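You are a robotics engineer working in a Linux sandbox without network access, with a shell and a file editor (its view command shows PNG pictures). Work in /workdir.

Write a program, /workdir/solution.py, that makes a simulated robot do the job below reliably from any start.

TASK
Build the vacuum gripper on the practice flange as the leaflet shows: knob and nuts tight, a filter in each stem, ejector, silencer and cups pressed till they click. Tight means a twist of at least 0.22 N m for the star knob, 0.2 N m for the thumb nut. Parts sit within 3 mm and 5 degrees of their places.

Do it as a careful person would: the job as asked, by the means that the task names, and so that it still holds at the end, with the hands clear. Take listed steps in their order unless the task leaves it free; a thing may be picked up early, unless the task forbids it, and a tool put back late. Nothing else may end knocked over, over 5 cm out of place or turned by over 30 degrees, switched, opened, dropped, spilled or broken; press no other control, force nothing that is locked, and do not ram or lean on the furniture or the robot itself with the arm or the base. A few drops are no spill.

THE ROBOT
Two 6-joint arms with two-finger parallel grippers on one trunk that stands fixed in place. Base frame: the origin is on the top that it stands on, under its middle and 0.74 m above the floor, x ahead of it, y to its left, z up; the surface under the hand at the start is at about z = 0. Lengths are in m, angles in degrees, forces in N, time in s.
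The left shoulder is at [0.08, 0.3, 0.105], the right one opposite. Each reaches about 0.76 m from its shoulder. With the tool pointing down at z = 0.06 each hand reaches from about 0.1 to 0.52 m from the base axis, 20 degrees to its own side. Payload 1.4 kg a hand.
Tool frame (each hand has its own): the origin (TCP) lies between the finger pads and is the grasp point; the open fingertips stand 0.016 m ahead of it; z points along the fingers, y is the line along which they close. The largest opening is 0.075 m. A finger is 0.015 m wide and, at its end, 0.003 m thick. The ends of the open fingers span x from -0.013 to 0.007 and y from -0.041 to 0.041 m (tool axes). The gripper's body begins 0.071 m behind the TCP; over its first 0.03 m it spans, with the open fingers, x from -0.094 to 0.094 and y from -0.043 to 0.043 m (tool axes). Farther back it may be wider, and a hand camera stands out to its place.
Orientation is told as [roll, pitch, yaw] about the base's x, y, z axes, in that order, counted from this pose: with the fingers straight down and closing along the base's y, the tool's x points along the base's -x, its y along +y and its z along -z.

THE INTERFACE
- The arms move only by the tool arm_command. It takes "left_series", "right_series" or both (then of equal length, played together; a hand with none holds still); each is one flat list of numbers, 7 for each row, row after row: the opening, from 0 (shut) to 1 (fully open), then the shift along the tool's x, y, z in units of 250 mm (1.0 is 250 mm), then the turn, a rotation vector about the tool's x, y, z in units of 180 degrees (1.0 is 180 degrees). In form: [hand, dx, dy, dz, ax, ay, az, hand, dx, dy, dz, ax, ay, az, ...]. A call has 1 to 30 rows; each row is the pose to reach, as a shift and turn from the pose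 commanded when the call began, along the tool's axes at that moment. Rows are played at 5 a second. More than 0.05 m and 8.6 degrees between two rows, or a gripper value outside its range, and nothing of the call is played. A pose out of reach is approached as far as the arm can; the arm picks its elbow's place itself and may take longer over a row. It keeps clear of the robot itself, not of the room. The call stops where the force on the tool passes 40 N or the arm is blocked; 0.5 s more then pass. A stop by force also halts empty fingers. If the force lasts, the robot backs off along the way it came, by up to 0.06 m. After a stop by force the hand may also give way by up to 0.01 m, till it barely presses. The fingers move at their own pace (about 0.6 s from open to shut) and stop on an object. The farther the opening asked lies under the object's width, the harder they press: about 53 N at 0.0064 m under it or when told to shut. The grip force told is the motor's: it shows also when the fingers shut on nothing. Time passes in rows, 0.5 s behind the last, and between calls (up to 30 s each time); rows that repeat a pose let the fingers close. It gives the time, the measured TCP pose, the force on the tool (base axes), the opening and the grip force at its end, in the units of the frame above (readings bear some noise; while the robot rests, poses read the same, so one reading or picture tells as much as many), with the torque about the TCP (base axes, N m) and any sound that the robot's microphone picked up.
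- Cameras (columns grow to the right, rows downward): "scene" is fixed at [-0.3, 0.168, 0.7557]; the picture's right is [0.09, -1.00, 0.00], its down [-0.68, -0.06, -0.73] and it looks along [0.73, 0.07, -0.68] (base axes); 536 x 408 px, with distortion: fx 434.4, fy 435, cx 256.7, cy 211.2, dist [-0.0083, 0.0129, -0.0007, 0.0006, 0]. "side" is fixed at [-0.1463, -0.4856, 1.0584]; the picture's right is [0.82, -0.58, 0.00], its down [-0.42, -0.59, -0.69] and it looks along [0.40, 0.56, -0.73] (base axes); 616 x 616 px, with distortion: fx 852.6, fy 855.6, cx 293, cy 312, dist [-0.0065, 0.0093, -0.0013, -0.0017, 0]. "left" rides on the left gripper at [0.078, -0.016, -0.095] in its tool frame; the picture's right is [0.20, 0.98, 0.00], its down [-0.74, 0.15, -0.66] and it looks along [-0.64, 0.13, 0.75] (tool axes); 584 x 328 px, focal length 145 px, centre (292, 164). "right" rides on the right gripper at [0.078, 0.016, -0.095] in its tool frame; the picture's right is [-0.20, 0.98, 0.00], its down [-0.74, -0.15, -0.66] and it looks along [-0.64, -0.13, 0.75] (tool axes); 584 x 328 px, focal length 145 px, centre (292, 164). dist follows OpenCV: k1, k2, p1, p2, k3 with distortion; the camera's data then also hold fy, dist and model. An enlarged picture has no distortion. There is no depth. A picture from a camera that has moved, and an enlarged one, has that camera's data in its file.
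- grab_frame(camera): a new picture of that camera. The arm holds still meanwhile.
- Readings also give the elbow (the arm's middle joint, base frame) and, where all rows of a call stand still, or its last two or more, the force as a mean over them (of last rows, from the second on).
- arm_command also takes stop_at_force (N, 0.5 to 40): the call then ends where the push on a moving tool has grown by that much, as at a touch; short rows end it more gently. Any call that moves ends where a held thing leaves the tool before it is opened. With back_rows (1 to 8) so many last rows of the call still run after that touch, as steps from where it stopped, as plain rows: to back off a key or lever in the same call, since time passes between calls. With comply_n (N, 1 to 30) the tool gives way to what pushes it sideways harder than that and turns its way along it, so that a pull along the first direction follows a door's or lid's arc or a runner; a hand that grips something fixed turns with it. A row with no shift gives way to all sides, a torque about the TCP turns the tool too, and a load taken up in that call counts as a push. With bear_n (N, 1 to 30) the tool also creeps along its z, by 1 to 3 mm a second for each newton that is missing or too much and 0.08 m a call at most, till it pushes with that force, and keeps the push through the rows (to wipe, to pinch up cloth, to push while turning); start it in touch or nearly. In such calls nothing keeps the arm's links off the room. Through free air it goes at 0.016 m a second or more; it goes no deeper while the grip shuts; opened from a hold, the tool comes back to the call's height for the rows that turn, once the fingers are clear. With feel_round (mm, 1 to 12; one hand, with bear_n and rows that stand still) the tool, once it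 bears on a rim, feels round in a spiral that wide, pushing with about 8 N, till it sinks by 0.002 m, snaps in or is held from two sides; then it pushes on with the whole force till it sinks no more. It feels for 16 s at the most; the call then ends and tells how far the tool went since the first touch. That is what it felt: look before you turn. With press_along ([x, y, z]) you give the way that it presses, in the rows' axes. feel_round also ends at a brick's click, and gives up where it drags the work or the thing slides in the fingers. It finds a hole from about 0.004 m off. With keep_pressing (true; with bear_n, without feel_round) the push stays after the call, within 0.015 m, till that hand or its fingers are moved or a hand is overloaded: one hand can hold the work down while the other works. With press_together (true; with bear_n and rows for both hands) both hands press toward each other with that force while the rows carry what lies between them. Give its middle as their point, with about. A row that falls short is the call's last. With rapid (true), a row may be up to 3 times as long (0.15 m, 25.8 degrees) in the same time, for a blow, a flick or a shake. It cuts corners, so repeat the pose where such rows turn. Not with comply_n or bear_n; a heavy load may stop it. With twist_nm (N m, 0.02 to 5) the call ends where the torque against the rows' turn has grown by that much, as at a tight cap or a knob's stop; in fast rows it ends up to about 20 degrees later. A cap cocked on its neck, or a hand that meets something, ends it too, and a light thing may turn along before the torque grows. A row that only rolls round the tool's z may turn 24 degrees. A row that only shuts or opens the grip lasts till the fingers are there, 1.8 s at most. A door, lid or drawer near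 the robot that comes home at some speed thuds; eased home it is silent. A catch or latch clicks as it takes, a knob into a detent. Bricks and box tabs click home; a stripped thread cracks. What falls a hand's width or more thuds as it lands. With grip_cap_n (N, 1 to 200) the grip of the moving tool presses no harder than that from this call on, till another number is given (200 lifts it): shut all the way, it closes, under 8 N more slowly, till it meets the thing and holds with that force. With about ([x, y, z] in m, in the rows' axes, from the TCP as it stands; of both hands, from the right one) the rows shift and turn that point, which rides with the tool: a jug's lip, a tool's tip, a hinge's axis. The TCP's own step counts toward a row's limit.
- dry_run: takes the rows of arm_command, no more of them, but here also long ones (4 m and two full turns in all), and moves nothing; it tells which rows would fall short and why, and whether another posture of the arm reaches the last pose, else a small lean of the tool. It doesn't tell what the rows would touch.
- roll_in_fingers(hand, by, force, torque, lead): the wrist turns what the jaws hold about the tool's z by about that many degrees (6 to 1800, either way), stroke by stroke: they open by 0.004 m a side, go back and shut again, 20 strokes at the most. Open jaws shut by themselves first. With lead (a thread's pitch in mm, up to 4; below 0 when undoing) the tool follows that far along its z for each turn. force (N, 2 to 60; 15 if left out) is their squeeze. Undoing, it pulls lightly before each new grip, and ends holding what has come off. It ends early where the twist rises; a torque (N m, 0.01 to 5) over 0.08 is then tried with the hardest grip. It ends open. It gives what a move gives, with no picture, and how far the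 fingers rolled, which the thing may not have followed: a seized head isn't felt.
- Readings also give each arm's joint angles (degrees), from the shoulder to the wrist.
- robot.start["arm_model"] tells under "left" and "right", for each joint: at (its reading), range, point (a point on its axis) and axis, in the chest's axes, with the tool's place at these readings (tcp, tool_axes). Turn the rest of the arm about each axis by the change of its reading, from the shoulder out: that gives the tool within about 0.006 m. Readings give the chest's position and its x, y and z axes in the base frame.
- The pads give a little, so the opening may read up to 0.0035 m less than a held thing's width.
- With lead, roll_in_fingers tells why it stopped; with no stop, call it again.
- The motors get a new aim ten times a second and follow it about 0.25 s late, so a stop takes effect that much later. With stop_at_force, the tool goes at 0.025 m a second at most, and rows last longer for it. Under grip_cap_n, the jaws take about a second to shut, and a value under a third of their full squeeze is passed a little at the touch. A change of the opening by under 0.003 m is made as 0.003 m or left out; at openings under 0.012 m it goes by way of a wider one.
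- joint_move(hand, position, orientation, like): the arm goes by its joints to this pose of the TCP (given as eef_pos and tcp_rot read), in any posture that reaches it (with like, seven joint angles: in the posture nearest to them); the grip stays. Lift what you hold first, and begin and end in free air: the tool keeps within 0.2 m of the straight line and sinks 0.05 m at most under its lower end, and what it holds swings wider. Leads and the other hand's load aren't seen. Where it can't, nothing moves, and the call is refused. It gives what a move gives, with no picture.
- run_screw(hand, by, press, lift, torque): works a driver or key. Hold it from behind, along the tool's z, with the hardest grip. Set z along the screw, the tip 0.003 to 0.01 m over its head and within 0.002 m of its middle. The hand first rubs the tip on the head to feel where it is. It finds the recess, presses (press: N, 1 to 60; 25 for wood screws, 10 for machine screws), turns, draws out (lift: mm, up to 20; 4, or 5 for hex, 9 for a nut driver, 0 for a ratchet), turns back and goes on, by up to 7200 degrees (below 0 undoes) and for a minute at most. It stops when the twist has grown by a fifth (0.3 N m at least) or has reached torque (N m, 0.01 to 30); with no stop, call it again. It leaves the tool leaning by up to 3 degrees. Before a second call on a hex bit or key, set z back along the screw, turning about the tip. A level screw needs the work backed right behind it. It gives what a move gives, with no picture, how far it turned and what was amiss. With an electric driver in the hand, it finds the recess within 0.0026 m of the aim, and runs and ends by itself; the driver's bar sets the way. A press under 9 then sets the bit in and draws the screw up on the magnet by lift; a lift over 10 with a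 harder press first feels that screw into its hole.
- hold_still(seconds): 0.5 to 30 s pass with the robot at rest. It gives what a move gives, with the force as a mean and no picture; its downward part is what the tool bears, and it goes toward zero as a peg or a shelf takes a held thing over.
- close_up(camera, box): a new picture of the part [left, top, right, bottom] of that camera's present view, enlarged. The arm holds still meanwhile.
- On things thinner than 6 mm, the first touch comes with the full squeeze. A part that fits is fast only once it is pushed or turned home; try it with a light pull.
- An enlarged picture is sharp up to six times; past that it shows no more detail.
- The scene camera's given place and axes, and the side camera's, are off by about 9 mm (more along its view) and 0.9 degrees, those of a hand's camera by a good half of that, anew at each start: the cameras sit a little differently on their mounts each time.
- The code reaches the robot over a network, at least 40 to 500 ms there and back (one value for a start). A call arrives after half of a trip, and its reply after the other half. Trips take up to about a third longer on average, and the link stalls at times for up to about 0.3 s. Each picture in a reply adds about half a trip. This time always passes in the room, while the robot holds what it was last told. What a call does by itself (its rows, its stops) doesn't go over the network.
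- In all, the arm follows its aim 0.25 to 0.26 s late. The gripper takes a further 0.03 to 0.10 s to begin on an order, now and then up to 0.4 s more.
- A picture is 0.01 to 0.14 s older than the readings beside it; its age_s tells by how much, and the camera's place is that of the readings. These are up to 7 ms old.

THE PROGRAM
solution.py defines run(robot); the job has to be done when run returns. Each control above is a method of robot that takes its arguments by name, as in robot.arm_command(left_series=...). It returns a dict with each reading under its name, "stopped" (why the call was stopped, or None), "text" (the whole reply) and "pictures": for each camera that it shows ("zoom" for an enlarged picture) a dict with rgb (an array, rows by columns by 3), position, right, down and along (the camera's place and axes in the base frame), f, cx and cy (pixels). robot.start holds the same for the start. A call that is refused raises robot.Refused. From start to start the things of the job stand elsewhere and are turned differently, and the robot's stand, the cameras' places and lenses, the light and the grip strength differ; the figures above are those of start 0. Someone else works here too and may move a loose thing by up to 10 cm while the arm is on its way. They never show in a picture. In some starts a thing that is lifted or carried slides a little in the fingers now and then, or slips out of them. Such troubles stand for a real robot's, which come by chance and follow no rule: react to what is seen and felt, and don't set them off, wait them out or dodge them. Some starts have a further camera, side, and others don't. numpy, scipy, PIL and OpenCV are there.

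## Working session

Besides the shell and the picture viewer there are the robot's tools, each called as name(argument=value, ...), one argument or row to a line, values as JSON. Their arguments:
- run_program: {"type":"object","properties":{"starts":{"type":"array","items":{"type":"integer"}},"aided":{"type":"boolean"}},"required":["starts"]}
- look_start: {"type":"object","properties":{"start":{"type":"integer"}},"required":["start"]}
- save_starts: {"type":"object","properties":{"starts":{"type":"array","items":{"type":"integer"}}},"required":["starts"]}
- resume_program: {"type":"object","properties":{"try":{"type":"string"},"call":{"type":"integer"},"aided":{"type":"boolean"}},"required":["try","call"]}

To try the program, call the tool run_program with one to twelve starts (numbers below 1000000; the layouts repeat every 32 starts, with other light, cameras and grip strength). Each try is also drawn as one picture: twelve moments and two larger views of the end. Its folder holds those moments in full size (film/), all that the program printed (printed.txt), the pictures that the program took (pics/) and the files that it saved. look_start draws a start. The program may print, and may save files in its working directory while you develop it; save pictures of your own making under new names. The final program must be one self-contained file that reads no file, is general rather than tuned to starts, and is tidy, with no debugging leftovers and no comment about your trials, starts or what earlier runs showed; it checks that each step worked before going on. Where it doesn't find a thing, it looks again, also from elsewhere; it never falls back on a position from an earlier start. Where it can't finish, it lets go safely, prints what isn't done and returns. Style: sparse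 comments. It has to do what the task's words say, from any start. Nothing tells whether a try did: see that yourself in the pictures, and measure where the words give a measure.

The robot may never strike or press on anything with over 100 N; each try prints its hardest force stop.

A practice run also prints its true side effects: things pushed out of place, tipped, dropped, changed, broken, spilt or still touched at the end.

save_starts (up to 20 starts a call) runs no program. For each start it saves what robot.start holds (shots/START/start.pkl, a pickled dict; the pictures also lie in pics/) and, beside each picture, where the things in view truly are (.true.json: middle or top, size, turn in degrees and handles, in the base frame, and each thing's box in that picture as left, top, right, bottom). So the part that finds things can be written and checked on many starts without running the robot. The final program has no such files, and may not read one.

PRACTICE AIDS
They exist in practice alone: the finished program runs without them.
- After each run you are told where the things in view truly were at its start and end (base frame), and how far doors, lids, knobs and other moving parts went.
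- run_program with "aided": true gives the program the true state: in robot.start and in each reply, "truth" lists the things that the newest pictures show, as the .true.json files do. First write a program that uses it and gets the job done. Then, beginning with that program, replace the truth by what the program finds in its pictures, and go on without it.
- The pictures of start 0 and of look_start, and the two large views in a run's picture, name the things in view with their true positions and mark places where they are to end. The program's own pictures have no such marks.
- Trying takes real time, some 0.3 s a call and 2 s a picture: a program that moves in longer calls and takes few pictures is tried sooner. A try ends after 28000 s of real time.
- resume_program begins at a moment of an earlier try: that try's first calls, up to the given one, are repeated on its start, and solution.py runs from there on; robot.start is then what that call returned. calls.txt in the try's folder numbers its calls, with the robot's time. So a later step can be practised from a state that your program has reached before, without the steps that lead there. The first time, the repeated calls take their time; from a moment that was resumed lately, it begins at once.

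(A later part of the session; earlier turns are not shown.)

View /workdir/v/ends.png

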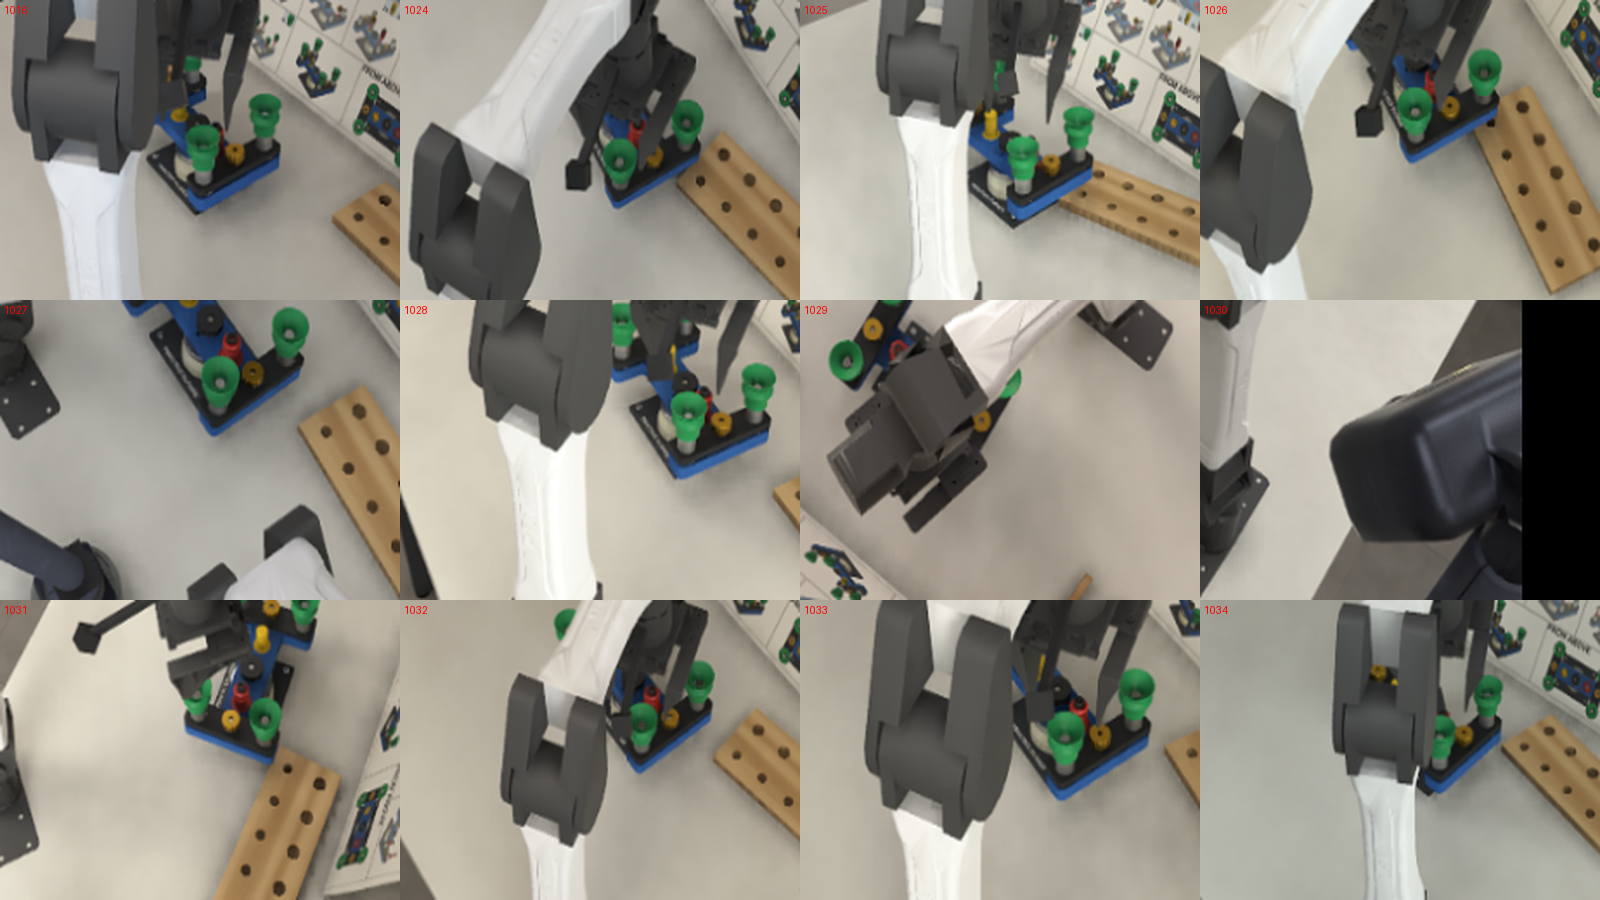

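```bash
cd /workdir && cmp solution.py old/final_076.py && cmp solution.py runs/076_start1034/solution.py && echo "delivered file = tested file"; sed -n 1,22p solution.py; echo ...; grep -n "open(\|pickle\|truth\|imwrite\|imread\|note(\|checkpoint\|TODO\|debug\|start [0-9]" solution.py; grep -n "print(" solution.py; grep -n "^import\|^from" solution.py | tr '\n' ';'; echo; grep -c "" solution.py; cat runs/076_*/printed.txt | sort | uniq -c | sort -rn | cut -c1-140
```

```text
delivered file = tested file
"""Builds the vacuum gripper on the practice flange.

Every picture is fitted with edge models of the parts, and one filter keeps the parts' poses together with the errors of
the cameras and the arms. Each part is taken, lined up over its seat by eye, lowered, screwed or pressed home, and inspected.
"""
import collections
import contextlib
import functools
import itertools
import math

import cv2
import numpy as np
from scipy.spatial.transform import Rotation

DOWN = np.diag([-1.0, 1.0, -1.0])
UP = np.array([0.0, 0.0, 1.0])


class Trouble(Exception):
    pass

...
2572:                    print(f'{seat.kind}: {trouble}')
2590:        print('The gripper is built.')
2593:        print(f'Giving up: {trouble}. Not fitted: {", ".join(missing)}.')
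6:import collections;7:import contextlib;8:import functools;9:import itertools;10:import math;12:import cv2;13:import numpy as np;14:from scipy.spatial.transform import Rotation;
2596
     12 The gripper is built.
      3 stem: no stem is to be seen
      2 stem: the arm stopped (stopped in row 4 (left hand): the held thing left the tool; the commanded pose is now the measured one)
      1 stem: the stem was not where it had been
      1 stem: the arm stopped (stopped in row 6 (left hand): the held thing left the tool; the commanded pose is now the measured one)
      1 knob: the knob was not where it had been
      1 frame: the arm stopped (stopped in row 4 (left hand): the held thing left the tool; the commanded pose is now the measured one)
      1 filter: the arm stopped (stopped in row 4 (left hand): the held thing left the tool; the commanded pose is now the measured one)
      1 cup: the cup was not where it had been
```

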